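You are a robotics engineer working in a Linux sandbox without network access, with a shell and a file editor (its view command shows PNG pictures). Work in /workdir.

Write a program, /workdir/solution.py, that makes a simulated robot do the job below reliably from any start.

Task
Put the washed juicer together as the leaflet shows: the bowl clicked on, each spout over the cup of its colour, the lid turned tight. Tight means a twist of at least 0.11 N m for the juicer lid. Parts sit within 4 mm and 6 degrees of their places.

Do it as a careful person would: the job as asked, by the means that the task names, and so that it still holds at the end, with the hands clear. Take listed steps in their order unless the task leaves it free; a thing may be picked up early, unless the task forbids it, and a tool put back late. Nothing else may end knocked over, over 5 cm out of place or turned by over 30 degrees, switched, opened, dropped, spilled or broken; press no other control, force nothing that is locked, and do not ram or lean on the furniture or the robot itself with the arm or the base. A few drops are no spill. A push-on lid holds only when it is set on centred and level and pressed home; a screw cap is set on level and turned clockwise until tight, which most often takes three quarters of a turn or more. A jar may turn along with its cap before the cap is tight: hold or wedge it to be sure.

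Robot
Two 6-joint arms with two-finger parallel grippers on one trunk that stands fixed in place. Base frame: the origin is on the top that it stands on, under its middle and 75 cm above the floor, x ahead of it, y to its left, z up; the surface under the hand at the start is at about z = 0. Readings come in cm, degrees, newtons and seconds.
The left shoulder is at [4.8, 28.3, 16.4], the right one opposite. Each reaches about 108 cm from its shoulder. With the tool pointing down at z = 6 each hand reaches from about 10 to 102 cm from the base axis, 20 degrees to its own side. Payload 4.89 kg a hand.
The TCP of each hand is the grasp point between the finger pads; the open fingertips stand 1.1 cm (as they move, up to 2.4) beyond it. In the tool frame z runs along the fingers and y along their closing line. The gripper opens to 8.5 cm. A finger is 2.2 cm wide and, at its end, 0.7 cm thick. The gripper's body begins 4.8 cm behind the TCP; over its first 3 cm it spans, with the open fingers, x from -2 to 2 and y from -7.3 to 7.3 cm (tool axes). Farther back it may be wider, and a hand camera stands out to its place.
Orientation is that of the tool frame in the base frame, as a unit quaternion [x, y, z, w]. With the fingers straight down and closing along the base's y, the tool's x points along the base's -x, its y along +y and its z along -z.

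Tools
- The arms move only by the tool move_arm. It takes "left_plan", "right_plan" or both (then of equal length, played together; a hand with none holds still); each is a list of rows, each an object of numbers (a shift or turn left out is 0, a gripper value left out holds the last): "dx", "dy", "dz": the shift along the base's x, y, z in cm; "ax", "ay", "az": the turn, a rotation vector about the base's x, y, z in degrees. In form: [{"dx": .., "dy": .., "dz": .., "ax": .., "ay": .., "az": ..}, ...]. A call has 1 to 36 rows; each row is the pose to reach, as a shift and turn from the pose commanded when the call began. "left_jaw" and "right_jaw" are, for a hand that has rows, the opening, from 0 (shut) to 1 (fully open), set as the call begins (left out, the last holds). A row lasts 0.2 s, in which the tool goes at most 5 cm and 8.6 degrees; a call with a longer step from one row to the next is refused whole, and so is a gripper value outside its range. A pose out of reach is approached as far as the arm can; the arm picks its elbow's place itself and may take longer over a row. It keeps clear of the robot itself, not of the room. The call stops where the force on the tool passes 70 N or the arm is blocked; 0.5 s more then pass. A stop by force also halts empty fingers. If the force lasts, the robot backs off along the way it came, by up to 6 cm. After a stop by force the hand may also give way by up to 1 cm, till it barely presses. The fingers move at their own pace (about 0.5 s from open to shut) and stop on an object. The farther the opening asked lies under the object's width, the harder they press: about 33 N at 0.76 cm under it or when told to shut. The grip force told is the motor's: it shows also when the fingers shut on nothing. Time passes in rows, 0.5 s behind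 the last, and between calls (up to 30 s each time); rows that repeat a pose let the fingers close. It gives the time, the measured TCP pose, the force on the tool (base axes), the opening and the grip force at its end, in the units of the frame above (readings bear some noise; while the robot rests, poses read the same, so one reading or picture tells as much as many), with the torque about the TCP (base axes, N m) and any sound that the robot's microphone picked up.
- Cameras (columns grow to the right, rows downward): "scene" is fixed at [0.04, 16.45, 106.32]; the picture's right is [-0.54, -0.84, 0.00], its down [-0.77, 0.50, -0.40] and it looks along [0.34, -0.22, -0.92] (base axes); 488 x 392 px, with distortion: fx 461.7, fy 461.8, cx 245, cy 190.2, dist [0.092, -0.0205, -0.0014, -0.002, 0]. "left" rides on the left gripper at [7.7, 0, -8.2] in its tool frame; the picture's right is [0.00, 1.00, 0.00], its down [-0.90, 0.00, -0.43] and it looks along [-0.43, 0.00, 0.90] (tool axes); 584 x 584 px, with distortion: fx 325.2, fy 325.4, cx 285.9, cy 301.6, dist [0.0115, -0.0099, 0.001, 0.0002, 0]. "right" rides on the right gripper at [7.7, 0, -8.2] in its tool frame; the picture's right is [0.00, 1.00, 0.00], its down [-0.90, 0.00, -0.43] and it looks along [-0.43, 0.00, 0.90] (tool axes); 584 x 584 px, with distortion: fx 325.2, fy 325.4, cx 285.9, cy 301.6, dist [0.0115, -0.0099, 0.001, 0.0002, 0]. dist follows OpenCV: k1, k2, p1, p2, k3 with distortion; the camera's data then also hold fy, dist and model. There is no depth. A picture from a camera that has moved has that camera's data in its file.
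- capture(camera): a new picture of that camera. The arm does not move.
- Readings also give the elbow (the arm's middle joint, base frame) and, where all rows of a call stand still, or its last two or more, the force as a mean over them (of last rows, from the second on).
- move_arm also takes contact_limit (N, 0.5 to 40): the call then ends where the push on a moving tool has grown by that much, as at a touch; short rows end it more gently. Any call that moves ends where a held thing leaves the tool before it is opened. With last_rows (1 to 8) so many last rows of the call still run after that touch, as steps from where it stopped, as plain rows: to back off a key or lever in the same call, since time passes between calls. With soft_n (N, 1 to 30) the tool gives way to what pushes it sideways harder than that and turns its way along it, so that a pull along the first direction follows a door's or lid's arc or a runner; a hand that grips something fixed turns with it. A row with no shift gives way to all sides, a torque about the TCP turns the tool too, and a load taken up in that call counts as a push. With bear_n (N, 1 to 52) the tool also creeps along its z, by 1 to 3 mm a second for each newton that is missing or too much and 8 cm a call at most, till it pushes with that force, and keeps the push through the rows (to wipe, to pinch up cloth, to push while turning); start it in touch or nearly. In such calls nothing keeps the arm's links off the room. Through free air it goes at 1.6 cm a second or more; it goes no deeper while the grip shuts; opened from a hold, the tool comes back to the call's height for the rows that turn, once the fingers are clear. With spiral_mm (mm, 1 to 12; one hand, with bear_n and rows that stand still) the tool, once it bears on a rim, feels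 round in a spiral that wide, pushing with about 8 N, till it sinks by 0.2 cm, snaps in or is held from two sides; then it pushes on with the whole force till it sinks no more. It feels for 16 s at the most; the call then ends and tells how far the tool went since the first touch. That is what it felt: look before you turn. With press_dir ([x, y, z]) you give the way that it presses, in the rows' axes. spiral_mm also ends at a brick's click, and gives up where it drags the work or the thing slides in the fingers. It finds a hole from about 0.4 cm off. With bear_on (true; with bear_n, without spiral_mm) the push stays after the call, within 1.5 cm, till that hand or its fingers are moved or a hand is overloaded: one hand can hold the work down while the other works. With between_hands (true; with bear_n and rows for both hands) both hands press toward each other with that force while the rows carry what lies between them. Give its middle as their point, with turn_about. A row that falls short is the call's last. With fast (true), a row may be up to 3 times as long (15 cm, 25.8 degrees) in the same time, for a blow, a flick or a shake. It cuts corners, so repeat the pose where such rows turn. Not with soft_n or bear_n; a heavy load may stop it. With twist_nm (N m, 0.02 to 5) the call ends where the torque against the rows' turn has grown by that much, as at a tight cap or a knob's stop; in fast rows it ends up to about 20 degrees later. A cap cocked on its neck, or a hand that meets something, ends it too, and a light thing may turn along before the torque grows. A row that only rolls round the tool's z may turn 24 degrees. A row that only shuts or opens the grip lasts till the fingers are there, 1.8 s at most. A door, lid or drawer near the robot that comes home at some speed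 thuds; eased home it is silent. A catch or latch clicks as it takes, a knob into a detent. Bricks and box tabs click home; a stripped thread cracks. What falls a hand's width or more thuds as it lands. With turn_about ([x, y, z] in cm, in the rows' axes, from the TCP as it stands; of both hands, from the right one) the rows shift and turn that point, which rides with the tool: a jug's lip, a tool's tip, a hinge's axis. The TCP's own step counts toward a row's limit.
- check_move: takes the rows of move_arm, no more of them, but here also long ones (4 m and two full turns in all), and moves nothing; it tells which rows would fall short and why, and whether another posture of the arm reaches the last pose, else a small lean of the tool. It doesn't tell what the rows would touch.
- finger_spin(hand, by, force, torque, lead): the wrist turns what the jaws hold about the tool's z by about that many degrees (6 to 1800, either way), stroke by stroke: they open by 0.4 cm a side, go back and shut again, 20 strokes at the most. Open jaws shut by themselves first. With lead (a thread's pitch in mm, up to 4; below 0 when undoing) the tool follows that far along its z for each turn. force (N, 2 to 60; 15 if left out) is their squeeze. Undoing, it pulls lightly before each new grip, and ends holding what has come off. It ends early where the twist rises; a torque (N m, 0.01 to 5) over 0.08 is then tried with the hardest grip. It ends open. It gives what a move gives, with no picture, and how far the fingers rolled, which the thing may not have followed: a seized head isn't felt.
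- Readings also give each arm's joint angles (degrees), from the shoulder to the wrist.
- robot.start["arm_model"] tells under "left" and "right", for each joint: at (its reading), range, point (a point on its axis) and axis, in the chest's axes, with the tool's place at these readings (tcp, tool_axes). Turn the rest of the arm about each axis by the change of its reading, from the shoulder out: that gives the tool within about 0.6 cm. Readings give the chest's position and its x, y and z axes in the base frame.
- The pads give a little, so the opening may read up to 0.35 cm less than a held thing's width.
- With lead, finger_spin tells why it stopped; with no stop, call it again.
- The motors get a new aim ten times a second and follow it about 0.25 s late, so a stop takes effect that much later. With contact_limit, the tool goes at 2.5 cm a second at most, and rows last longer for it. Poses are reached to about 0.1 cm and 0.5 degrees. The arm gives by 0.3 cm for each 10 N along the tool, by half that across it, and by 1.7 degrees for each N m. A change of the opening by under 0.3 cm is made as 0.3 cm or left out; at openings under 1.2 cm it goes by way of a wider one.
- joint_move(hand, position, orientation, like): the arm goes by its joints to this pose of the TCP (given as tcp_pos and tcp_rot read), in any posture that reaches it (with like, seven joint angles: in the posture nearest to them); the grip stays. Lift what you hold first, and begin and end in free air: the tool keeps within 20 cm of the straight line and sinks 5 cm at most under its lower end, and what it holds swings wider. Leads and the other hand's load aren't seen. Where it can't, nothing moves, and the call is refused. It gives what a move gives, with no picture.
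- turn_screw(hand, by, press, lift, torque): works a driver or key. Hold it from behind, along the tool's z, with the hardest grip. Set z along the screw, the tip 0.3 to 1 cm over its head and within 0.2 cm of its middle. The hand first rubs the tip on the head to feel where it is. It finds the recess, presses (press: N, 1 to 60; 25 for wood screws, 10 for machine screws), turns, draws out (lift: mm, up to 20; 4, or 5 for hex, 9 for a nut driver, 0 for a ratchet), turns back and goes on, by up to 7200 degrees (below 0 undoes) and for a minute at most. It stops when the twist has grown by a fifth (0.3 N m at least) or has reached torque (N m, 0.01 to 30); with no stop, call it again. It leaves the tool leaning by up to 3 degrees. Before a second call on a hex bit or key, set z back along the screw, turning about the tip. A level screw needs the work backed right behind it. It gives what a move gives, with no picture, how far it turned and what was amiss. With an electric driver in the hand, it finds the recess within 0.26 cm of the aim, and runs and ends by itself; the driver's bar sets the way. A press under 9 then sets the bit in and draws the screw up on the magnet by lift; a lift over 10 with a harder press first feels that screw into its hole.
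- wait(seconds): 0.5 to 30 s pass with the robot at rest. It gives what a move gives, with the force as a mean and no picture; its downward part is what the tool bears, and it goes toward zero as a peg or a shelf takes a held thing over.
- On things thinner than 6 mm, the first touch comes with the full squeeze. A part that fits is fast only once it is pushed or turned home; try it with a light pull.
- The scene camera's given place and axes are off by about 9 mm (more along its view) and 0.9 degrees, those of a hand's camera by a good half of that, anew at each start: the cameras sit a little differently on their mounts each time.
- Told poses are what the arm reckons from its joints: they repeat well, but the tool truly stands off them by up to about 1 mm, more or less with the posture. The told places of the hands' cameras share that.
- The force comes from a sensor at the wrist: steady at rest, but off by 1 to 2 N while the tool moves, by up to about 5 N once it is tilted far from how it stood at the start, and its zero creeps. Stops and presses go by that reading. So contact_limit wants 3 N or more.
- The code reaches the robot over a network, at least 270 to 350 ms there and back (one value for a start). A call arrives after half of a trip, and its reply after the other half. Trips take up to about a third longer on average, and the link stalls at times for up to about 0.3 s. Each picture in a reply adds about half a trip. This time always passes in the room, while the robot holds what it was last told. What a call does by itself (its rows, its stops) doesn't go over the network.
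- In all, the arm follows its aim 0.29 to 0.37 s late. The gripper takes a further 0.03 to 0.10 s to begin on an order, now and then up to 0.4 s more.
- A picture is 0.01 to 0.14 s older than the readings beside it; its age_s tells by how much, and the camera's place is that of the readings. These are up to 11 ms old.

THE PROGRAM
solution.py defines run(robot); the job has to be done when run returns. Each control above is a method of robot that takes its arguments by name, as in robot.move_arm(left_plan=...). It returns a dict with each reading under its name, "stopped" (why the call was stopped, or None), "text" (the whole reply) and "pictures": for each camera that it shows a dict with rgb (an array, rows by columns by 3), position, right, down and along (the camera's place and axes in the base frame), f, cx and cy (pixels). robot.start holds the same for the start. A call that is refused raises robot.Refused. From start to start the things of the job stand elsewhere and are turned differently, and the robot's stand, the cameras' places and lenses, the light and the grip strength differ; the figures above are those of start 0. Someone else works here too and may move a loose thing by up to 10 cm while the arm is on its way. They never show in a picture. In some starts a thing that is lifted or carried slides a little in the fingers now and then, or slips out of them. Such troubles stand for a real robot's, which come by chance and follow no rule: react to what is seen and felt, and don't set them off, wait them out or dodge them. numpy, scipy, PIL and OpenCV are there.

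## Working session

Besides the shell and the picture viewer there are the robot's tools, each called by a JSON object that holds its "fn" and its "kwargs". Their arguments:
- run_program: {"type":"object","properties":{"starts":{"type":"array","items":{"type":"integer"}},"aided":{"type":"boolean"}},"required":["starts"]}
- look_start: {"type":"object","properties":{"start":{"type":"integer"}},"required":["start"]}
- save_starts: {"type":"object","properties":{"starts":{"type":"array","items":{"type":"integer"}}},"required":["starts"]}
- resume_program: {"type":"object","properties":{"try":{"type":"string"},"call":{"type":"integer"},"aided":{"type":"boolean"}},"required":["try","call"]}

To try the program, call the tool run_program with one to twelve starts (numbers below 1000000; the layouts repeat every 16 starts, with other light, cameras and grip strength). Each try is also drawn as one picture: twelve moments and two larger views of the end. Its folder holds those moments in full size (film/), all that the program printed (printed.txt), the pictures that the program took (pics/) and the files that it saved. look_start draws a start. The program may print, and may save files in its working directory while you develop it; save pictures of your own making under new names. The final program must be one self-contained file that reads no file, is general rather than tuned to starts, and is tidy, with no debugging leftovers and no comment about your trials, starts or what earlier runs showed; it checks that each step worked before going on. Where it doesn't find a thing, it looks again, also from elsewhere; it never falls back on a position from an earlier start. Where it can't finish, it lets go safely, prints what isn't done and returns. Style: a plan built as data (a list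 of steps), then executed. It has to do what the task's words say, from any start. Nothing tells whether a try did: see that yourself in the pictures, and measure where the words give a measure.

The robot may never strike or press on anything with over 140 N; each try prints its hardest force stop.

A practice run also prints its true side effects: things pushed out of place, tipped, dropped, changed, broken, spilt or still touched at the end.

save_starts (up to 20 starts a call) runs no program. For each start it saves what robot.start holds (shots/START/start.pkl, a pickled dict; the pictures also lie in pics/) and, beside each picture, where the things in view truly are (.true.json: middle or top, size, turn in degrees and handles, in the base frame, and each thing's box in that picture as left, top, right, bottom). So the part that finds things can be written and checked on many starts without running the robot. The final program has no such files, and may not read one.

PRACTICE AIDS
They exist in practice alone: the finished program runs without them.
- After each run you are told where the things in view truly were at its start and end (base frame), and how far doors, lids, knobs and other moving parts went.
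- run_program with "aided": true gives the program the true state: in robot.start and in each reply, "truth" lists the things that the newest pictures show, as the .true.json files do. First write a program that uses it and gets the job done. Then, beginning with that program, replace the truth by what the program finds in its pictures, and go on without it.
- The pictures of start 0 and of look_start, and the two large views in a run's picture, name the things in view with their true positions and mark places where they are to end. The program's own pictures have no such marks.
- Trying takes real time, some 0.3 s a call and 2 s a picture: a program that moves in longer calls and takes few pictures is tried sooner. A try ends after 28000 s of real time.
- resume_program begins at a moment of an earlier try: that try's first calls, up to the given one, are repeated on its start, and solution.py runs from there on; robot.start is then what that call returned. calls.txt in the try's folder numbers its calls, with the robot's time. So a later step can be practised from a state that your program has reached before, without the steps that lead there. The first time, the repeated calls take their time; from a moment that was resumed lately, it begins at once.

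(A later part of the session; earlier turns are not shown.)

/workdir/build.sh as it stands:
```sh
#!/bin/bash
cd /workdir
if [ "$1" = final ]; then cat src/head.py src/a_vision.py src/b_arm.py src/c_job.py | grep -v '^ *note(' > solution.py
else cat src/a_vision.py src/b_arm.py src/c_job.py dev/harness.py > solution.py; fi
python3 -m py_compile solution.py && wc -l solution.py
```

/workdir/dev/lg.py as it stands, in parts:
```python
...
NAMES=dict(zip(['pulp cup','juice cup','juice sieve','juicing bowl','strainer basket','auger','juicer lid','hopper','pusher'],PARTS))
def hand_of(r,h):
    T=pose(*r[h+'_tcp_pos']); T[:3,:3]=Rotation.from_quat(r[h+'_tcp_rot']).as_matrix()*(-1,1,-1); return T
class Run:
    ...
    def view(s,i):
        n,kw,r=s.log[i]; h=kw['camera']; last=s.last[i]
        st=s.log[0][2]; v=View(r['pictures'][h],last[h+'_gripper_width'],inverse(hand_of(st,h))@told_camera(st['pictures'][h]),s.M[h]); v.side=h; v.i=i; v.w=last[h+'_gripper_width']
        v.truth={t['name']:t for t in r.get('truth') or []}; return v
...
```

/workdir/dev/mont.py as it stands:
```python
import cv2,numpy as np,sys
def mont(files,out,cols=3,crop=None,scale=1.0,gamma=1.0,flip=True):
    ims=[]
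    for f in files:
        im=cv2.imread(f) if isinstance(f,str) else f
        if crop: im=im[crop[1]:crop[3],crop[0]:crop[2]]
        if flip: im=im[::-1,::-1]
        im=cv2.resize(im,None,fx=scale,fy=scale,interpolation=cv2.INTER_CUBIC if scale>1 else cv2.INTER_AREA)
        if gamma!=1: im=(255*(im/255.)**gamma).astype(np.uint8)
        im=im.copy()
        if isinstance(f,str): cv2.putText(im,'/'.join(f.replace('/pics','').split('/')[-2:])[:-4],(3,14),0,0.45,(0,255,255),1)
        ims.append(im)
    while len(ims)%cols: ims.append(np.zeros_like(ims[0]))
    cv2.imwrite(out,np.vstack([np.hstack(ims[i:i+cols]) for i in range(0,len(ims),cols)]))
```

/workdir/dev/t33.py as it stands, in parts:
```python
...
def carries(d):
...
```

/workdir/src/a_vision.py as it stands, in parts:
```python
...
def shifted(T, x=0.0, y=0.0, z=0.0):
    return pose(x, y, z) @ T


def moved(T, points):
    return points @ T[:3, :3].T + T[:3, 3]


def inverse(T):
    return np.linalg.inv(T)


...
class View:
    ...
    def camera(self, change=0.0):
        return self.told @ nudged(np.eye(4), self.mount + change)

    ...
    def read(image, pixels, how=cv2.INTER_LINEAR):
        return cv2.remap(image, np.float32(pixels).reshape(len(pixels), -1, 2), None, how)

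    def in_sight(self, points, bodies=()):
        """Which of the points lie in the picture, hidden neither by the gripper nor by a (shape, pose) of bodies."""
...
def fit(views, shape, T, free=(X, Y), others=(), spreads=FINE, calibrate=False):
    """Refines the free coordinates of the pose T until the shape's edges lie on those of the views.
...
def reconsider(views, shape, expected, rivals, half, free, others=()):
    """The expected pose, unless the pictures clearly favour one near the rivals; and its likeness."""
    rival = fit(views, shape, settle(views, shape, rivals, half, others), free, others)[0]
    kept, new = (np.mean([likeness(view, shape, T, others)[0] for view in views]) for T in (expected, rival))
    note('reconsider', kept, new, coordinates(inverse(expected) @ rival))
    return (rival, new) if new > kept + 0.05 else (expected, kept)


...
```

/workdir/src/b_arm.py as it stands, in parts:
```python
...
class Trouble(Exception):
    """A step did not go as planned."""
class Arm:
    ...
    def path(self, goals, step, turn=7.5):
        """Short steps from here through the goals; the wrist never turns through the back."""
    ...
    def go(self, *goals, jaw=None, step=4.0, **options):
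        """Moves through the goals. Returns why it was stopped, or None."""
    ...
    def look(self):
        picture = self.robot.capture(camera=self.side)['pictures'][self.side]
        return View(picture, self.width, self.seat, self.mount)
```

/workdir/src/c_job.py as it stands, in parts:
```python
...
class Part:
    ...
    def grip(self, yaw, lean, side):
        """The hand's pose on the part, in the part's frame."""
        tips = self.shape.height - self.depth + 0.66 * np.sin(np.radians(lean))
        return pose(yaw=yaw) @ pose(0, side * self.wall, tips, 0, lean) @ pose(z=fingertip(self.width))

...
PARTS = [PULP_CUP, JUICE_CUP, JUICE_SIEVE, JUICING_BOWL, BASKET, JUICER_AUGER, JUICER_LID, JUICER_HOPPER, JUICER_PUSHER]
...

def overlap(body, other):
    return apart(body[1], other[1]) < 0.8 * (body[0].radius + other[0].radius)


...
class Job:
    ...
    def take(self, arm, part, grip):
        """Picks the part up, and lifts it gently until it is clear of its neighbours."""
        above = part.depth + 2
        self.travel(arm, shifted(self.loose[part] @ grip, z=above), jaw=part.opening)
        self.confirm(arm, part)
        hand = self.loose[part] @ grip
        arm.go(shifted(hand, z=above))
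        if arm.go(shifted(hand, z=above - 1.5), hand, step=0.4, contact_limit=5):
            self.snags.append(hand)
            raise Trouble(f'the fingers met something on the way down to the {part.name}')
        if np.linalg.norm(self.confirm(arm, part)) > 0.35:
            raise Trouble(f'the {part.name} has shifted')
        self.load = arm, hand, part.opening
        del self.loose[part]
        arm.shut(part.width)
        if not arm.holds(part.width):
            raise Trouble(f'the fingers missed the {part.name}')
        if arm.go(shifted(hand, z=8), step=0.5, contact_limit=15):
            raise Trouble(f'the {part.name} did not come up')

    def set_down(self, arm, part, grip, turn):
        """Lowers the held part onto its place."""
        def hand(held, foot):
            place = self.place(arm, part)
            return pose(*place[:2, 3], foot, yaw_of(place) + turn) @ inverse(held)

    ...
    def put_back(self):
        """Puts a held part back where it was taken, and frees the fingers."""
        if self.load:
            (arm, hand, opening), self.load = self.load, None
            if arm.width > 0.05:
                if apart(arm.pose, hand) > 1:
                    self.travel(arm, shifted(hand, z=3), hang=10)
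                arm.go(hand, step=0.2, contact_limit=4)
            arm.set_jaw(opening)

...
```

View /workdir/runs/024_start64/film.png

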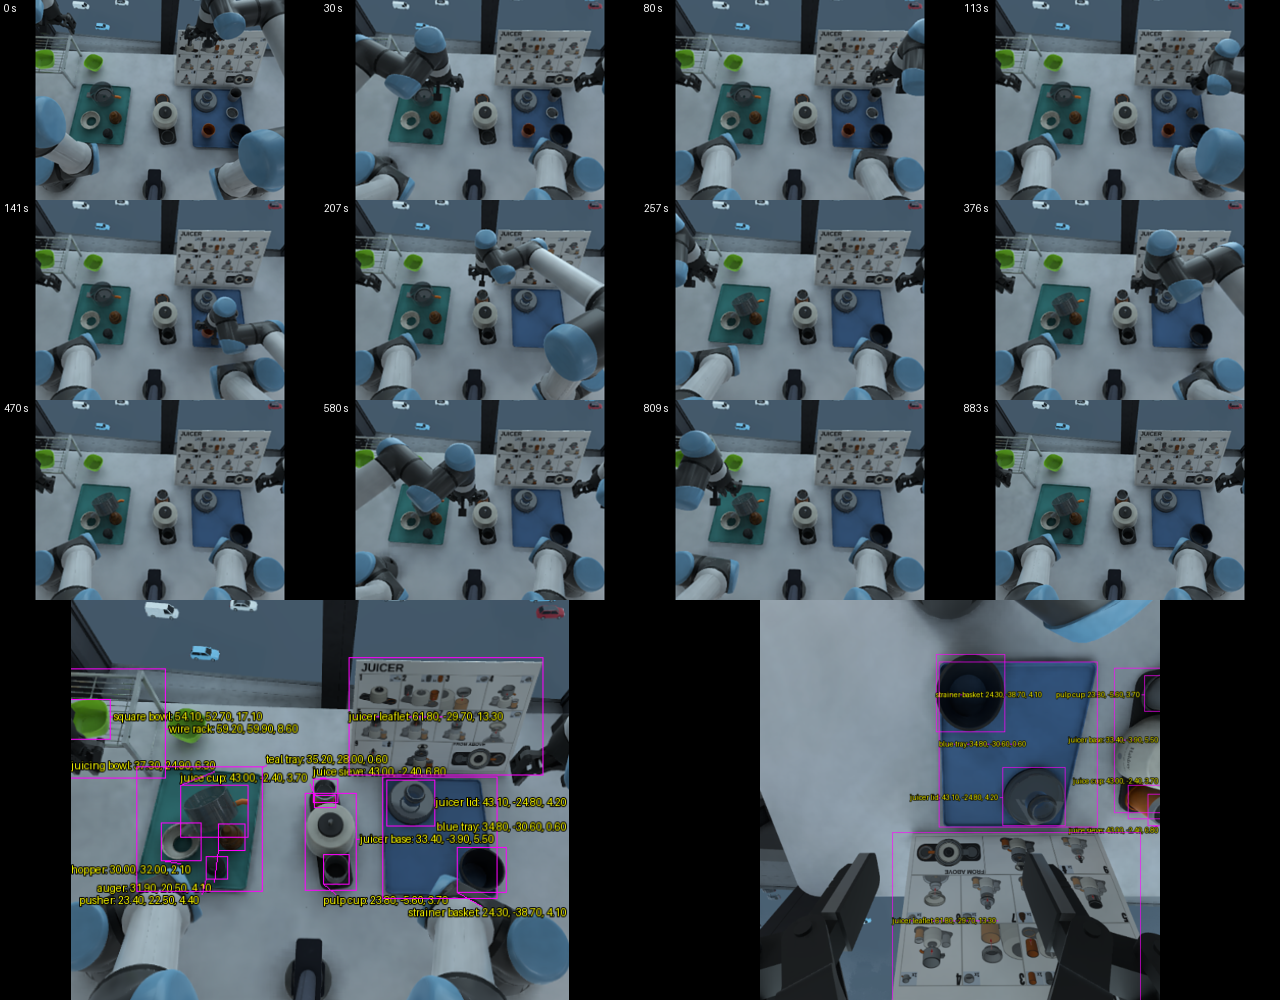

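```bash
cd /workdir/dev; cat > t38.py <<'E'
# slides in the hand, call by call
from lg import *
import os
from multiprocessing import Pool
P={p.name:p for p in PARTS}; TN={p.name:n for n,p in NAMES.items()}
def job(d):
    r=Run(d); out=[]; p=None
    for i in sorted(r.notes):
        for l in r.notes[i]:
            m=re.match(r'grip (.*) (left|right) ',l)
            if m: p,h=P[m[1]],m[2]
            if l.startswith('shut') and p:
                seq=[]
                for k in range(i,i+9):
                    if k>=len(r.log): break
                    n,kw,x=r.log[k]
                    if n!='move_arm': continue
                    if k>i and h+'_jaw' in kw: break
                    t=[t for t in x.get('truth') or [] if t['name']==TN[p.name]]
                    if not t: continue
                    H=hand_of(x,h); seq.append((x['clock'],H[2,3],moved(inverse(H),np.array(t[0]['centre']))[2],t[0]['tilt'],x[h+'_gripper_width']))
                    if k>i+1 and 'contact_limit' in kw and seq[-1][1]<seq[-2][1]: seq.pop(); break
                S=np.array(seq)
                if len(S)>1 and abs(S[:,2]-S[0,2]).max()>.35: out.append(f'{d} {p.name} w0={S[0,4]} '+' | '.join('t%.1f up%.1f sl%.2f tilt%d w%.2f'%(s[0]-S[0,0],s[1]-S[0,1],S[0,2]-s[2],s[3],s[4]) for s in S[1:4]))
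    return out
D=sorted(os.path.basename(d) for a in sys.argv[1:] for d in glob.glob('/workdir/runs/'+a))
with Pool(2) as pool: print('\n'.join(sum(pool.map(job,D),[])))
E
python3 t38.py '012_*' '018_*' '019_*' '023_*' '024_*' | sed 's/_start/:/'
```

```text
012:16 pusher w0=2.53 t2.2 up2.8 sl-0.06 tilt0 w2.53 | t6.3 up26.3 sl-0.36 tilt1 w2.53 | t9.0 up24.3 sl-0.29 tilt1 w2.53
012:20 strainer basket w0=0.41 t2.1 up3.0 sl0.07 tilt1 w0.41 | t6.4 up17.5 sl0.50 tilt1 w0.41 | t8.7 up16.7 sl0.53 tilt0 w0.41
012:20 hopper w0=0.41 t2.1 up2.9 sl2.90 tilt0 w0.00
018:23 auger w0=1.82 t1.9 up2.6 sl2.56 tilt0 w0.00
018:38 juice cup w0=5.59 t2.1 up2.9 sl-0.09 tilt0 w5.59 | t5.0 up13.4 sl-0.38 tilt0 w5.55 | t7.7 up5.3 sl-0.38 tilt1 w5.55
018:38 sieve w0=5.74 t2.2 up3.0 sl0.05 tilt0 w5.74 | t6.1 up13.1 sl-0.53 tilt0 w5.66 | t8.7 up6.9 sl-0.61 tilt1 w5.66
018:38 strainer basket w0=0.46 t2.3 up3.1 sl0.14 tilt0 w0.42 | t3.8 up16.7 sl16.59 tilt2 w0.00
019:33 sieve w0=5.68 t4.2 up8.0 sl-0.03 tilt0 w5.68 | t7.8 up13.0 sl-0.60 tilt0 w5.68 | t10.4 up6.9 sl-0.53 tilt0 w5.68
019:35 strainer basket w0=0.51 t1.9 up2.5 sl2.52 tilt0 w0.00
019:39 sieve w0=5.73 t4.3 up7.9 sl-0.06 tilt6 w5.73 | t6.1 up7.1 sl-0.09 tilt7 w5.73 | t8.7 up2.2 sl-0.63 tilt1 w5.69
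019:44 strainer basket w0=0.48 t4.4 up8.0 sl0.03 tilt1 w0.48 | t8.4 up17.6 sl0.60 tilt5 w0.32 | t10.7 up16.8 sl0.70 tilt0 w0.32
019:44 lid w0=4.48 t2.6 up4.0 sl3.96 tilt0 w0.00
023:52 strainer basket w0=0.43 t4.4 up8.0 sl0.04 tilt0 w0.43 | t8.6 up17.5 sl0.57 tilt2 w0.40 | t11.0 up16.7 sl0.61 tilt0 w0.40
023:52 lid w0=4.49 t3.0 up5.5 sl5.52 tilt0 w0.00
023:52 lid w0=4.49 t2.9 up5.4 sl5.41 tilt0 w0.00
023:52 hopper w0=0.43 t2.0 up2.8 sl2.83 tilt0 w0.00
023:56 bowl w0=0.53 t4.1 up8.0 sl0.07 tilt1 w0.53 | t9.5 up13.0 sl0.41 tilt0 w0.53 | t11.3 up13.1 sl0.42 tilt0 w0.53
024:59 hopper w0=0.15 t4.3 up8.0 sl0.22 tilt3 w0.15 | t8.5 up24.2 sl0.30 tilt3 w0.15 | t10.8 up23.1 sl0.35 tilt0 w0.15
024:61 hopper w0=0.16 t1.8 up2.6 sl2.63 tilt0 w0.00
024:61 hopper w0=0.19 t4.2 up7.9 sl0.25 tilt4 w0.19 | t8.3 up24.2 sl0.89 tilt5 w0.16 | t10.7 up23.5 sl0.85 tilt0 w0.16
024:64 bowl w0=0.53 t4.2 up7.9 sl1.42 tilt0 w0.53 | t6.1 up13.1 sl10.93 tilt43 w0.00
024:71 lid w0=4.47 t4.4 up7.9 sl0.00 tilt1 w4.47 | t7.6 up18.9 sl0.35 tilt0 w4.47 | t10.2 up17.9 sl0.26 tilt0 w4.47
```

```bash
cd /workdir; python3 - <<'E'
s=open('src/c_job.py').read()
def rep(a,b):
    global s
    assert s.count(a)==1,(s.count(a),a); s=s.replace(a,b)
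rep('''def overlap(body, other):''','''def slide(view, part, T):
    """How far below the pose T the view shows a held part to hang."""
    kept, lower = fit([view], part.shape, T, (X, Y, Z))[0], shifted(T, z=-part.depth / 2)
    seen = reconsider([view], part.shape, kept, [lower], (0.4, 0.4, part.depth / 2), (X, Y, Z))[0]
    return T[2, 3] - seen[2, 3]


def overlap(body, other):''')
rep('''            raise Trouble(f'the {part.name} did not come up')
''','''            raise Trouble(f'the {part.name} did not come up')
        if slide(arm.look(), part, arm.pose @ inverse(grip)) > 0.8:
            raise Trouble(f'the {part.name} slips in the fingers')
''')
rep("arm.go(hand, step=0.2, contact_limit=4)","arm.go(hand, step=0.5, contact_limit=4)")
open('src/c_job.py','w').write(s)
E
cd dev; cat > t39.py <<'E'
from t33 import *
def job(d):
    r,C=carries(d); out=[]
    for p,g,i,j in C:
        v=r.view(i); H=v.hand@inverse(p.grip(*g))
        if TN[p.name] not in v.truth: continue
        true=moved(H,np.array([0,0,p.shape.height/2]))[2]-v.truth[TN[p.name]]['centre'][2]
        t=time.process_time()
        out.append((p.name,[slide(v,p,shifted(H,z=s*p.depth))-true-s*p.depth for s in (0,.4,.6,.8)],(time.process_time()-t)/4))
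    return out
D=sorted(os.path.basename(d) for a in sys.argv[1:] for d in glob.glob('/workdir/runs/'+a))
with Pool(2) as pool: R=sum(pool.map(job,D),[])
for n in P:
    E=np.array([x[1] for x in R if x[0]==n]); print(n,len(E),'max err at 0',E[:,0].max().round(2),E[:,0].min().round(2),'missed',(E<-.4).sum(0),'t %.2f'%np.mean([x[2] for x in R if x[0]==n]))
E
python3 t39.py '019_*' '023_*' '024_*'
```

```text
pulp cup 36 max err at 0 0.09 -0.11 missed [0 0 0 0] t 0.01
juice cup 36 max err at 0 0.09 -0.07 missed [0 0 0 0] t 0.01
sieve 44 max err at 0 0.07 -0.38 missed [0 0 0 0] t 0.01
bowl 35 max err at 0 0.1 -0.1 missed [0 0 0 0] t 0.02
strainer basket 35 max err at 0 0.58 -0.1 missed [0 0 0 0] t 0.01
auger 35 max err at 0 0.08 -0.09 missed [0 0 0 0] t 0.01
lid 36 max err at 0 0.08 -0.14 missed [0 0 0 0] t 0.01
hopper 34 max err at 0 0.38 -0.2 missed [0 0 1 1] t 0.01
pusher 42 max err at 0 0.16 -0.25 missed [0 0 0 0] t 0.01
```

```bash
cd /workdir; ./build.sh
```

```text
1158 solution.py
```

{"fn": "run_program", "kwargs": {"starts": [64,72,73,74,75,76,77,78,79,82,83,84], "aided": true}}

```text
start 64: the simulator could not run this start; take another

start 72: the program ran to its end; ended at 568 s after 293 calls; force stops 0; side effects: none; picture: runs/025_start72/film.png
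truly, at the start (base frame, cm): juicer base middle [39.5, -6.2, 5.5], turned -93.0 degrees; juice cup middle [28.5, -30.3, 3.4], turned 126.0 degrees; pulp cup middle [45.8, -44.1, 3.4], turned -90.0 degrees; juice sieve middle [36.6, -42.6, 1.4], turned -90.0 degrees; hopper middle [30.0, 32.1, 2.1], turned -67.0 degrees; strainer basket middle [25.4, -42.4, 4.1], turned -90.0 degrees; auger middle [32.3, 14.9, 4.1], turned -90.0 degrees; pusher middle [23.3, 16.4, 4.4], turned -90.0 degrees; juicing bowl middle [45.4, 22.3, 4.2], turned 101.0 degrees; juicer lid middle [43.1, -29.8, 4.2], turned -90.0 degrees; square bowl middle [53.6, 47.2, 17.1], turned -75.0 degrees; juicer leaflet middle [61.8, -36.6, 13.3], turned -90.0 degrees; square bowl middle [62.7, 28.2, 2.2], turned -129.0 degrees; teal tray middle [34.8, 22.4, 0.6], turned -90.0 degrees; wire rack middle [58.3, 54.7, 8.6], turned -87.0 degrees; square bowl middle [62.0, 60.3, 17.1], turned -78.0 degrees
truly, at the end (base frame, cm): juicer base middle [39.5, -6.2, 5.5], turned -93.0 degrees; juice cup middle [39.0, -16.0, 3.7], turned -162.0 degrees; pulp cup middle [40.0, 3.6, 3.7], turned -17.0 degrees; juice sieve middle [39.0, -16.1, 6.8], turned -39.0 degrees; hopper middle [39.5, -6.2, 22.5], turned -72.0 degrees; pusher middle [39.4, -6.3, 21.4], turned -98.0 degrees; juicing bowl middle [39.5, -6.2, 11.8], turned -93.0 degrees; juicer lid middle [39.5, -6.2, 18.5], turned 82.0 degrees; square bowl middle [53.6, 47.2, 17.1], turned -75.0 degrees; blue tray middle [34.8, -35.6, 0.6], turned -90.0 degrees; wire rack middle [58.3, 54.7, 8.6], turned -87.0 degrees; square bowl middle [62.0, 60.3, 17.1], turned -78.0 degrees; juicer leaflet middle [61.8, -36.6, 13.3], turned -90.0 degrees; teal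 tray middle [34.8, 22.4, 0.6], turned -90.0 degrees
Trouble: the pulp cup is not where it was.
The juicer is put together.

start 73: the program ran to its end; ended at 533 s after 279 calls; force stops 0; side effects: none; picture: runs/025_start73/film.png
truly, at the start (base frame, cm): juicer base middle [38.3, 3.3, 5.5], turned 90.0 degrees; juice cup middle [31.2, -18.1, 3.4], turned 95.0 degrees; pulp cup middle [47.1, -32.1, 3.4], turned 86.0 degrees; juice sieve middle [36.4, -32.4, 1.4], turned -91.0 degrees; hopper middle [25.7, 38.7, 2.1], turned -85.0 degrees; strainer basket middle [23.9, -28.3, 4.1], turned -80.0 degrees; auger middle [33.3, 25.0, 4.1], turned -85.0 degrees; pusher middle [24.2, 25.7, 4.4], turned -85.0 degrees; juicing bowl middle [46.3, 39.4, 4.2], turned 3.0 degrees; juicer lid middle [43.2, -19.8, 4.2], turned -91.0 degrees; square bowl middle [54.6, 58.2, 17.1], turned -78.0 degrees; square bowl middle [63.7, 40.3, 2.2], turned -84.0 degrees; juicer leaflet middle [61.8, -26.6, 13.3], turned -90.0 degrees; wire rack middle [59.6, 65.4, 8.6], turned -90.0 degrees; square bowl middle [63.6, 70.9, 17.1], turned -81.0 degrees; blue tray middle [34.7, -25.4, 0.6], turned -91.0 degrees
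truly, at the end (base frame, cm): juicer base middle [38.3, 3.3, 5.5], turned 90.0 degrees; juice cup middle [38.3, 13.2, 3.7], turned 170.0 degrees; pulp cup middle [38.1, -6.5, 3.7], turned 161.0 degrees; juice sieve middle [38.3, 13.2, 6.8], turned -32.0 degrees; hopper middle [38.2, 3.3, 22.5], turned -133.0 degrees; pusher middle [38.3, 3.3, 21.4], turned -86.0 degrees; juicing bowl middle [38.3, 3.3, 11.8], turned 89.0 degrees; juicer lid middle [38.3, 3.3, 18.5], turned 88.0 degrees; teal tray middle [35.2, 32.7, 0.6], turned -85.0 degrees; blue tray middle [34.7, -25.4, 0.6], turned -91.0 degrees; juicer leaflet middle [61.8, -26.6, 13.3], turned -90.0 degrees; wire rack middle [59.6, 65.4, 8.6], turned -90.0 degrees
The juicer is put together.

start 74: the program ran to its end; ended at 546 s after 290 calls; force stops 0; side effects: none; picture: runs/025_start74/film.png
truly, at the start (base frame, cm): juicer base middle [32.0, 14.0, 5.5], turned -10.0 degrees; juice cup middle [27.9, -12.6, 3.4], turned 112.0 degrees; pulp cup middle [45.7, -30.3, 3.4], turned -90.0 degrees; juice sieve middle [36.5, -28.8, 1.4], turned -90.0 degrees; hopper middle [22.7, 42.3, 2.1], turned 115.0 degrees; strainer basket middle [25.3, -28.7, 4.1], turned -90.0 degrees; auger middle [32.3, 29.9, 4.1], turned -90.0 degrees; pusher middle [23.3, 31.4, 4.4], turned -90.0 degrees; juicing bowl middle [43.3, 37.3, 4.2], turned -90.0 degrees; juicer lid middle [42.9, -16.0, 4.2], turned -90.0 degrees; square bowl middle [54.5, 62.0, 17.1], turned -78.0 degrees; square bowl middle [54.0, 75.1, 17.2], turned -96.0 degrees; wire rack middle [59.6, 69.3, 8.6], turned -90.0 degrees; square bowl middle [63.5, 74.7, 17.1], turned -81.0 degrees; juicer leaflet middle [61.9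, -23.5, 13.3], turned -90.0 degrees; blue tray middle [34.7, -21.8, 0.6], turned -90.0 degrees
truly, at the end (base frame, cm): juicer base middle [32.0, 14.0, 5.5], turned -10.0 degrees; juice cup middle [41.7, 12.2, 3.7], turned 116.0 degrees; pulp cup middle [22.4, 15.7, 3.7], turned -85.0 degrees; juice sieve middle [41.7, 12.2, 6.8], turned -85.0 degrees; hopper middle [32.0, 14.1, 22.5], turned 116.0 degrees; pusher middle [32.0, 14.0, 21.4], turned -70.0 degrees; juicing bowl middle [32.0, 14.0, 11.8], turned -11.0 degrees; juicer lid middle [32.0, 14.0, 18.5], turned 91.0 degrees; square bowl middle [54.5, 62.0, 17.1], turned -78.0 degrees; teal tray middle [34.8, 37.4, 0.6], turned -90.0 degrees; blue tray middle [34.7, -21.8, 0.6], turned -90.0 degrees; juicer leaflet middle [61.9, -23.5, 13.3], turned -90.0 degrees
The juicer is put together.

start 75: the simulator could not run this start; take another

start 76: the simulator could not run this start; take another

start 77: the program ran to its end; ended at 556 s after 293 calls; force stops 0; side effects: none; picture: runs/025_start77/film.png
truly, at the start (base frame, cm): juicer base middle [33.9, -2.2, 5.5], turned -33.0 degrees; juice cup middle [22.3, -21.1, 3.4], turned 116.0 degrees; pulp cup middle [44.0, -40.2, 3.4], turned 97.0 degrees; juice sieve middle [36.6, -37.6, 1.4], turned -90.0 degrees; hopper middle [28.0, 33.8, 2.1], turned -137.0 degrees; strainer basket middle [23.6, -38.1, 4.1], turned -94.0 degrees; auger middle [32.3, 19.9, 4.1], turned -90.0 degrees; pusher middle [23.3, 21.4, 4.4], turned -90.0 degrees; juicing bowl middle [43.3, 27.4, 4.2], turned -90.0 degrees; juicer lid middle [43.1, -24.8, 4.2], turned -90.0 degrees; square bowl middle [52.9, 51.4, 17.1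], turned -77.0 degrees; square bowl middle [62.7, 32.5, 2.2], turned -84.0 degrees; teal tray middle [34.8, 27.4, 0.6], turned -90.0 degrees; juicer leaflet middle [61.8, -31.6, 13.3], turned -90.0 degrees; wire rack middle [57.9, 58.7, 8.6], turned -89.0 degrees; blue tray middle [34.8, -30.6, 0.6], turned -90.0 degrees
truly, at the end (base frame, cm): juicer base middle [33.9, -2.2, 5.5], turned -33.0 degrees; juice cup middle [42.2, -7.7, 3.7], turned 97.0 degrees; pulp cup middle [25.7, 3.0, 3.7], turned 79.0 degrees; juice sieve middle [42.1, -7.7, 6.8], turned -99.0 degrees; hopper middle [33.9, -2.2, 22.5], turned -138.0 degrees; pusher middle [34.0, -2.2, 21.4], turned -102.0 degrees; juicing bowl middle [34.0, -2.3, 11.8], turned -33.0 degrees; juicer lid middle [33.9, -2.2, 18.5], turned 89.0 degrees; square bowl middle [52.9, 51.4, 17.1], turned -77.0 degrees; blue tray middle [34.8, -30.6, 0.6], turned -90.0 degrees; teal tray middle [34.8, 27.4, 0.6], turned -90.0 degrees; wire rack middle [57.9, 58.7, 8.6], turned -89.0 degrees; juicer leaflet middle [61.8, -31.6, 13.3], turned -90.0 degrees
Trouble: the pulp cup is not where it was.
The juicer is put together.

start 78: the simulator could not run this start; take another

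start 79: the program ran to its end; ended at 526 s after 308 calls; force stops 0; side effects: none; picture: runs/025_start79/film.png
truly, at the start (base frame, cm): juicer base middle [25.7, 0.8, 5.5], turned 179.0 degrees; juice cup middle [25.8, -16.4, 3.4], turned 40.0 degrees; pulp cup middle [40.8, -34.1, 3.4], turned -90.0 degrees; juice sieve middle [31.6, -32.6, 1.4], turned -90.0 degrees; hopper middle [23.6, 37.9, 2.1], turned -89.0 degrees; strainer basket middle [19.8, -34.2, 4.1], turned 13.0 degrees; auger middle [27.1, 25.4, 4.1], turned -90.0 degrees; pusher middle [18.1, 27.0, 4.4], turned -90.0 degrees; juicing bowl middle [39.5, 38.2, 4.2], turned 15.0 degrees; juicer lid middle [38.1, -19.8, 4.2], turned -90.0 degrees; square bowl middle [47.7, 58.0, 17.1], turned -75.0 degrees; wire rack middle [52.5, 65.4, 8.6], turned -88.0 degrees; square bowl middle [46.6, 71.0, 17.2], turned -93.0 degrees; square bowl middle [56.1, 71.1, 17.1], turned -79.0 degrees; juicer leaflet middle [56.8, -26.2, 13.3], turned -91.0 degrees; square bowl middle [60.3, 39.0, 2.2], turned -86.0 degrees
truly, at the end (base frame, cm): juicer base middle [25.7, 0.8, 5.5], turned 179.0 degrees; juice cup middle [16.0, 1.1, 3.7], turned 39.0 degrees; pulp cup middle [35.5, 0.6, 3.7], turned -91.0 degrees; juice sieve middle [16.0, 1.0, 6.8], turned -85.0 degrees; hopper middle [25.7, 0.8, 22.5], turned -65.0 degrees; pusher middle [25.8, 0.8, 21.4], turned -46.0 degrees; juicing bowl middle [25.7, 0.8, 11.8], turned 180.0 degrees; juicer lid middle [25.7, 0.8, 18.5], turned 89.0 degrees; square bowl middle [47.7, 58.0, 17.1], turned -75.0 degrees; teal tray middle [29.7, 32.9, 0.6], turned -90.0 degrees; square bowl middle [46.6, 71.0, 17.2], turned -93.0 degrees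; juicer leaflet middle [56.8, -26.2, 13.3], turned -91.0 degrees; blue tray middle [29.8, -25.6, 0.6], turned -90.0 degrees; wire rack middle [52.5, 65.4, 8.6], turned -88.0 degrees; square bowl middle [56.1, 71.1, 17.1], turned -79.0 degrees; square bowl middle [60.3, 39.0, 2.2], turned -86.0 degrees
The juicer is put together.

start 82: the program ran to its end; ended at 525 s after 288 calls; force stops 0; side effects: none; picture: runs/025_start82/film.png
truly, at the start (base frame, cm): juicer base middle [25.1, 4.1, 5.5], turned -34.0 degrees; juice cup middle [25.9, -19.2, 3.4], turned 21.0 degrees; pulp cup middle [40.5, -31.3, 3.4], turned 88.0 degrees; juice sieve middle [31.6, -32.6, 1.4], turned -90.0 degrees; hopper middle [26.2, 37.4, 2.1], turned 69.0 degrees; strainer basket middle [20.4, -32.4, 4.1], turned -90.0 degrees; auger middle [27.9, 25.0, 4.1], turned -91.0 degrees; pusher middle [18.9, 26.6, 4.4], turned -91.0 degrees; juicing bowl middle [39.0, 32.3, 4.2], turned -91.0 degrees; juicer lid middle [38.1, -19.8, 4.2], turned -90.0 degrees; square bowl middle [50.0, 57.1, 17.1], turned -78.0 degrees; square bowl middle [49.5, 70.1, 17.2], turned -96.0 degrees; wire rack middle [55.0, 64.4, 8.6], turned -90.0 degrees; square bowl middle [59.0, 69.8, 17.1], turned -81.0 degrees; juicer leaflet middle [56.8, -26.6, 13.3], turned -90.0 degrees; square bowl middle [58.3, 40.8, 2.2], turned -88.0 degrees
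truly, at the end (base frame, cm): juicer base middle [25.1, 4.1, 5.5], turned -35.0 degrees; juice cup middle [33.2, -1.3, 3.7], turned 1.0 degrees; pulp cup middle [17.0, 9.8, 3.7], turned 68.0 degrees; juice sieve middle [33.2, -1.3, 6.8], turned -95.0 degrees; hopper middle [25.2, 4.1, 22.5], turned 34.0 degrees; pusher middle [25.2, 4.2, 21.4], turned -140.0 degrees; juicing bowl middle [25.2, 4.1, 11.8], turned -35.0 degrees; juicer lid middle [25.1, 4.1, 18.5], turned 89.0 degrees; square bowl middle [50.0, 57.1, 17.1], turned -78.0 degrees; teal tray middle [30.5, 32.5, 0.6], turned -91.0 degrees; square bowl middle [49.5, 70.1, 17.2], turned -96.0 degrees; juicer leaflet middle [56.8, -26.6, 13.3], turned -90.0 degrees; blue tray middle [29.8, -25.6, 0.6], turned -90.0 degrees; wire rack middle [55.0, 64.4, 8.6], turned -90.0 degrees; square bowl middle [58.3, 40.8, 2.2], turned -88.0 degrees; square bowl middle [59.0, 69.8, 17.1], turned -81.0 degrees
The juicer is put together.

start 83: the program ran to its end; ended at 550 s after 294 calls; force stops 0; side effects: none; picture: runs/025_start83/film.png
truly, at the start (base frame, cm): juicer base middle [39.5, -0.6, 5.5], turned -180.0 degrees; juice cup middle [29.6, -22.3, 3.4], turned 51.0 degrees; pulp cup middle [45.4, -39.4, 3.4], turned -92.0 degrees; juice sieve middle [36.3, -37.7, 1.4], turned -92.0 degrees; hopper middle [22.2, 35.2, 2.1], turned -82.0 degrees; strainer basket middle [25.4, -35.8, 4.1], turned 84.0 degrees; auger middle [31.7, 20.3, 4.1], turned -91.0 degrees; pusher middle [22.8, 22.0, 4.4], turned -91.0 degrees; juicing bowl middle [42.8, 27.6, 4.2], turned -91.0 degrees; juicer lid middle [43.2, -25.1, 4.2], turned -92.0 degrees; square bowl middle [52.8, 53.1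, 17.1], turned -81.0 degrees; wire rack middle [58.3, 60.0, 8.6], turned -93.0 degrees; square bowl middle [62.5, 65.3, 17.1], turned -85.0 degrees; square bowl middle [53.1, 66.2, 17.2], turned -99.0 degrees; square bowl middle [61.2, 31.5, 2.2], turned -100.0 degrees; juicer leaflet middle [61.8, -31.6, 13.3], turned -90.0 degrees
truly, at the end (base frame, cm): juicer base middle [39.5, -0.6, 5.5], turned -180.0 degrees; juice cup middle [29.6, -0.8, 3.7], turned 51.0 degrees; pulp cup middle [49.3, -0.8, 3.7], turned -92.0 degrees; juice sieve middle [29.6, -0.8, 6.8], turned -92.0 degrees; hopper middle [39.5, -0.7, 22.5], turned -85.0 degrees; pusher middle [39.4, -0.7, 21.4], turned -91.0 degrees; juicing bowl middle [39.4, -0.6, 11.8], turned -180.0 degrees; juicer lid middle [39.5, -0.6, 18.5], turned 89.0 degrees; square bowl middle [52.8, 53.1, 17.1], turned -81.0 degrees; square bowl middle [53.1, 66.2, 17.2], turned -99.0 degrees; blue tray middle [34.7, -30.6, 0.6], turned -92.0 degrees; teal tray middle [34.3, 27.8, 0.6], turned -91.0 degrees; wire rack middle [58.3, 60.0, 8.6], turned -93.0 degrees; juicer leaflet middle [61.8, -31.6, 13.3], turned -90.0 degrees; square bowl middle [62.5, 65.3, 17.1], turned -85.0 degrees
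The juicer is put together.

start 84: the program ran to its end; ended at 523 s after 285 calls; force stops 0; side effects: none; picture: runs/025_start84/film.png
truly, at the start (base frame, cm): juicer base middle [42.5, -2.9, 5.5], turned -11.0 degrees; juice cup middle [31.6, -25.2, 3.4], turned 79.0 degrees; pulp cup middle [45.1, -44.1, 3.4], turned -92.0 degrees; juice sieve middle [36.4, -41.3, 1.4], turned -26.0 degrees; hopper middle [27.1, 32.0, 2.1], turned -113.0 degrees; strainer basket middle [24.8, -41.8, 4.1], turned -92.0 degrees; auger middle [32.3, 14.9, 4.1], turned -90.0 degrees; pusher middle [23.3, 16.4, 4.4], turned -90.0 degrees; juicing bowl middle [43.3, 22.3, 4.2], turned -90.0 degrees; juicer lid middle [42.8, -29.7, 4.2], turned -92.0 degrees; square bowl middle [53.3, 46.7, 17.1], turned -79.0 degrees; wire rack middle [58.6, 53.8, 8.6], turned -91.0 degrees; square bowl middle [62.7, 59.2, 17.1], turned -83.0 degrees; square bowl middle [53.2, 59.7, 17.2], turned -97.0 degrees; square bowl middle [62.1, 26.3, 2.2], turned -108.0 degrees; teal tray middle [34.8, 22.4, 0.6], turned -90.0 degrees
truly, at the end (base frame, cm): juicer base middle [42.5, -2.9, 5.5], turned -11.0 degrees; juice cup middle [52.2, -4.8, 3.7], turned 83.0 degrees; pulp cup middle [32.9, -1.1, 3.7], turned -88.0 degrees; juice sieve middle [52.2, -4.8, 6.8], turned -21.0 degrees; hopper middle [42.6, -2.9, 22.5], turned -110.0 degrees; pusher middle [42.5, -2.9, 21.4], turned -86.0 degrees; juicing bowl middle [42.6, -2.9, 11.8], turned -10.0 degrees; juicer lid middle [42.5, -2.9, 18.5], turned 93.0 degrees; square bowl middle [53.3, 46.7, 17.1], turned -79.0 degrees; square bowl middle [53.2, 59.7, 17.2], turned -97.0 degrees; blue tray middle [34.4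, -35.3, 0.6], turned -92.0 degrees; wire rack middle [58.6, 53.8, 8.6], turned -91.0 degrees; square bowl middle [62.7, 59.2, 17.1], turned -83.0 degrees; juicer leaflet middle [61.8, -36.6, 13.3], turned -90.0 degrees; teal tray middle [34.8, 22.4, 0.6], turned -90.0 degrees
The juicer is put together.
```

```bash
cd /workdir; ls -d runs/025*; df -h . /tmp | cat; free -g; du -sh runs; ls -la runs/025_start64 runs/025_start75 2>&1 | head -20; du -sh runs/025_start72/*
```

```text
runs/025_start72
runs/025_start73
runs/025_start74
runs/025_start77
runs/025_start79
runs/025_start82
runs/025_start83
runs/025_start84
Filesystem      Size  Used Avail Use% Mounted on
/dev/vda        252G   11G   71G  13% /
/dev/vda        252G   11G   71G  13% /
               total        used        free      shared  buff/cache   available
Mem:               3           0           3           0           0           3
Swap:              0           0           0
8.6G	runs
ls: cannot access 'runs/025_start64': No such file or directory
ls: cannot access 'runs/025_start75': No such file or directory
8.0K	runs/025_start72/calls.txt
2.5M	runs/025_start72/film
1.2M	runs/025_start72/film.png
83M	runs/025_start72/log.pkl
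32M	runs/025_start72/pics
4.0K	runs/025_start72/printed.txt
56K	runs/025_start72/solution.py
32K	runs/025_start72/trace.txt
```

{"fn": "run_program", "kwargs": {"starts": [64,75], "aided": true}}

```text
start 64: the program ran to its end; ended at 536 s after 292 calls; force stops 0; side effects: none; picture: runs/026_start64/film.png
truly, at the start (base frame, cm): juicer base middle [33.4, -3.9, 5.5], turned 9.0 degrees; juice cup middle [26.4, -24.6, 3.4], turned 61.0 degrees; pulp cup middle [45.8, -39.1, 3.4], turned -90.0 degrees; juice sieve middle [36.6, -37.6, 1.4], turned -90.0 degrees; hopper middle [30.3, 32.1, 2.1], turned -15.0 degrees; strainer basket middle [24.3, -38.7, 4.1], turned 40.0 degrees; auger middle [32.4, 20.7, 4.1], turned -93.0 degrees; pusher middle [23.4, 22.5, 4.4], turned -93.0 degrees; juicing bowl middle [43.7, 27.6, 4.2], turned -93.0 degrees; juicer lid middle [43.1, -24.8, 4.2], turned -90.0 degrees; square bowl middle [54.1, 52.7, 17.1], turned -78.0 degrees; wire rack middle [59.2, 59.9, 8.6], turned -90.0 degrees; square bowl middle [63.1, 65.4, 17.1], turned -81.0 degrees; square bowl middle [53.6, 65.7, 17.2], turned -96.0 degrees; juicer leaflet middle [61.8, -29.7, 13.3], turned -90.0 degrees; square bowl middle [62.8, 35.2, 2.2], turned -113.0 degrees
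truly, at the end (base frame, cm): juicer base middle [33.5, -3.9, 5.5], turned 9.0 degrees; juice cup middle [43.0, -2.3, 3.7], turned 55.0 degrees; pulp cup middle [23.7, -5.5, 3.7], turned -95.0 degrees; juice sieve middle [43.0, -2.4, 6.8], turned -96.0 degrees; hopper middle [33.5, -3.9, 22.5], turned -20.0 degrees; pusher middle [33.5, -4.0, 21.4], turned -104.0 degrees; juicing bowl middle [33.5, -3.9, 11.8], turned 9.0 degrees; juicer lid middle [33.5, -3.9, 18.5], turned 89.0 degrees; square bowl middle [54.1, 52.7, 17.1], turned -78.0 degrees; blue tray middle [34.8, -30.6, 0.6], turned -90.0 degrees; teal tray middle [35.2, 28.0, 0.6], turned -93.0 degrees; wire rack middle [59.2, 59.9, 8.6], turned -90.0 degrees; juicer leaflet middle [61.8, -29.7, 13.3], turned -90.0 degrees; square bowl middle [63.1, 65.4, 17.1], turned -81.0 degrees
Trouble: the pusher is not where it was.
The juicer is put together.

start 75: the program ran to its end; ended at 527 s after 280 calls; force stops 0; side effects: none; picture: runs/026_start75/film.png
truly, at the start (base frame, cm): juicer base middle [35.2, -5.9, 5.5], turned -20.0 degrees; juice cup middle [31.4, -26.9, 3.4], turned 33.0 degrees; pulp cup middle [45.8, -44.1, 3.4], turned -90.0 degrees; juice sieve middle [36.6, -42.6, 1.4], turned -90.0 degrees; hopper middle [30.0, 28.2, 2.1], turned 46.0 degrees; strainer basket middle [24.7, -38.6, 4.1], turned -1.0 degrees; auger middle [31.4, 15.5, 4.1], turned -94.0 degrees; pusher middle [22.5, 17.6, 4.4], turned -94.0 degrees; juicing bowl middle [43.5, 23.4, 4.2], turned 90.0 degrees; juicer lid middle [43.1, -29.8, 4.2], turned -90.0 degrees; square bowl middle [61.9, 26.5, 2.2], turned -100.0 degrees; square bowl middle [47.4, 48.3, 17.1], turned -78.0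 degrees; teal tray middle [34.4, 22.8, 0.6], turned -94.0 degrees; juicer leaflet middle [61.8, -36.6, 13.3], turned -90.0 degrees; blue tray middle [34.8, -35.6, 0.6], turned -90.0 degrees; wire rack middle [52.5, 55.5, 8.6], turned -90.0 degrees
truly, at the end (base frame, cm): juicer base middle [35.2, -5.9, 5.5], turned -20.0 degrees; juice cup middle [44.3, -9.3, 3.7], turned 28.0 degrees; pulp cup middle [26.0, -2.6, 3.7], turned -96.0 degrees; juice sieve middle [44.3, -9.4, 6.8], turned -95.0 degrees; hopper middle [35.3, -5.9, 22.5], turned 40.0 degrees; pusher middle [35.2, -6.0, 21.4], turned -100.0 degrees; juicing bowl middle [35.2, -5.9, 11.8], turned -20.0 degrees; juicer lid middle [35.2, -5.9, 18.5], turned 84.0 degrees; square bowl middle [47.4, 48.3, 17.1], turned -78.0 degrees; square bowl middle [47.0, 61.4, 17.2], turned -96.0 degrees; wire rack middle [52.5, 55.5, 8.6], turned -90.0 degrees; square bowl middle [56.5, 61.0, 17.1], turned -81.0 degrees; blue tray middle [34.8, -35.6, 0.6], turned -90.0 degrees; juicer leaflet middle [61.8, -36.6, 13.3], turned -90.0 degrees; teal tray middle [34.4, 22.8, 0.6], turned -94.0 degrees
The juicer is put together.
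```

```bash
cd /workdir; ls pics start0/pics dev/*.png 2>/dev/null | head -20; ls runs | head -12; python3 - <<'E'
import sys; sys.path.insert(0,'/workdir/dev')
from lg import *
r=Run('026_start64')
best=[]
for i in r.caps:
    v=r.view(i)
    P=np.array([[61.8,-29.7+y,13.3+z] for y in(-17,0,17) for z in(-10,0,10)])
    best.append((v.in_sight(P).sum(),-np.linalg.norm(v.camera()[:3,3]-P[4]),i))
print(sorted(best)[-4:])
i=sorted(best)[-1][2]
cv2.imwrite('/tmp/a.png',cv2.resize(r.log[i][2]['pictures'][r.log[i][1]['camera']]['rgb'][:,:,::-1],None,fx=2,fy=2,interpolation=cv2.INTER_CUBIC))
E
```

```text
pics:
a.png
lb.png
lm.png
lt.png
m0.png
m1.png
m2.png
sc0.png
sc1.png
sc2.png

start0/pics:
000_left.json
000_left.png
000_right.json
000_right.png
000_scene.json
000_scene.png
002_start1
003_start0
004_start0
005_start0
006_start0
007_start0
008_start0
009_start10
009_start22
009_start5
009_start8
010_start12
[(np.int64(6), np.float64(-47.60581736290345), 37), (np.int64(6), np.float64(-42.77456309742259), 39), (np.int64(7), np.float64(-44.49822665133507), 5), (np.int64(7), np.float64(-44.20317438011551), 33)]
```

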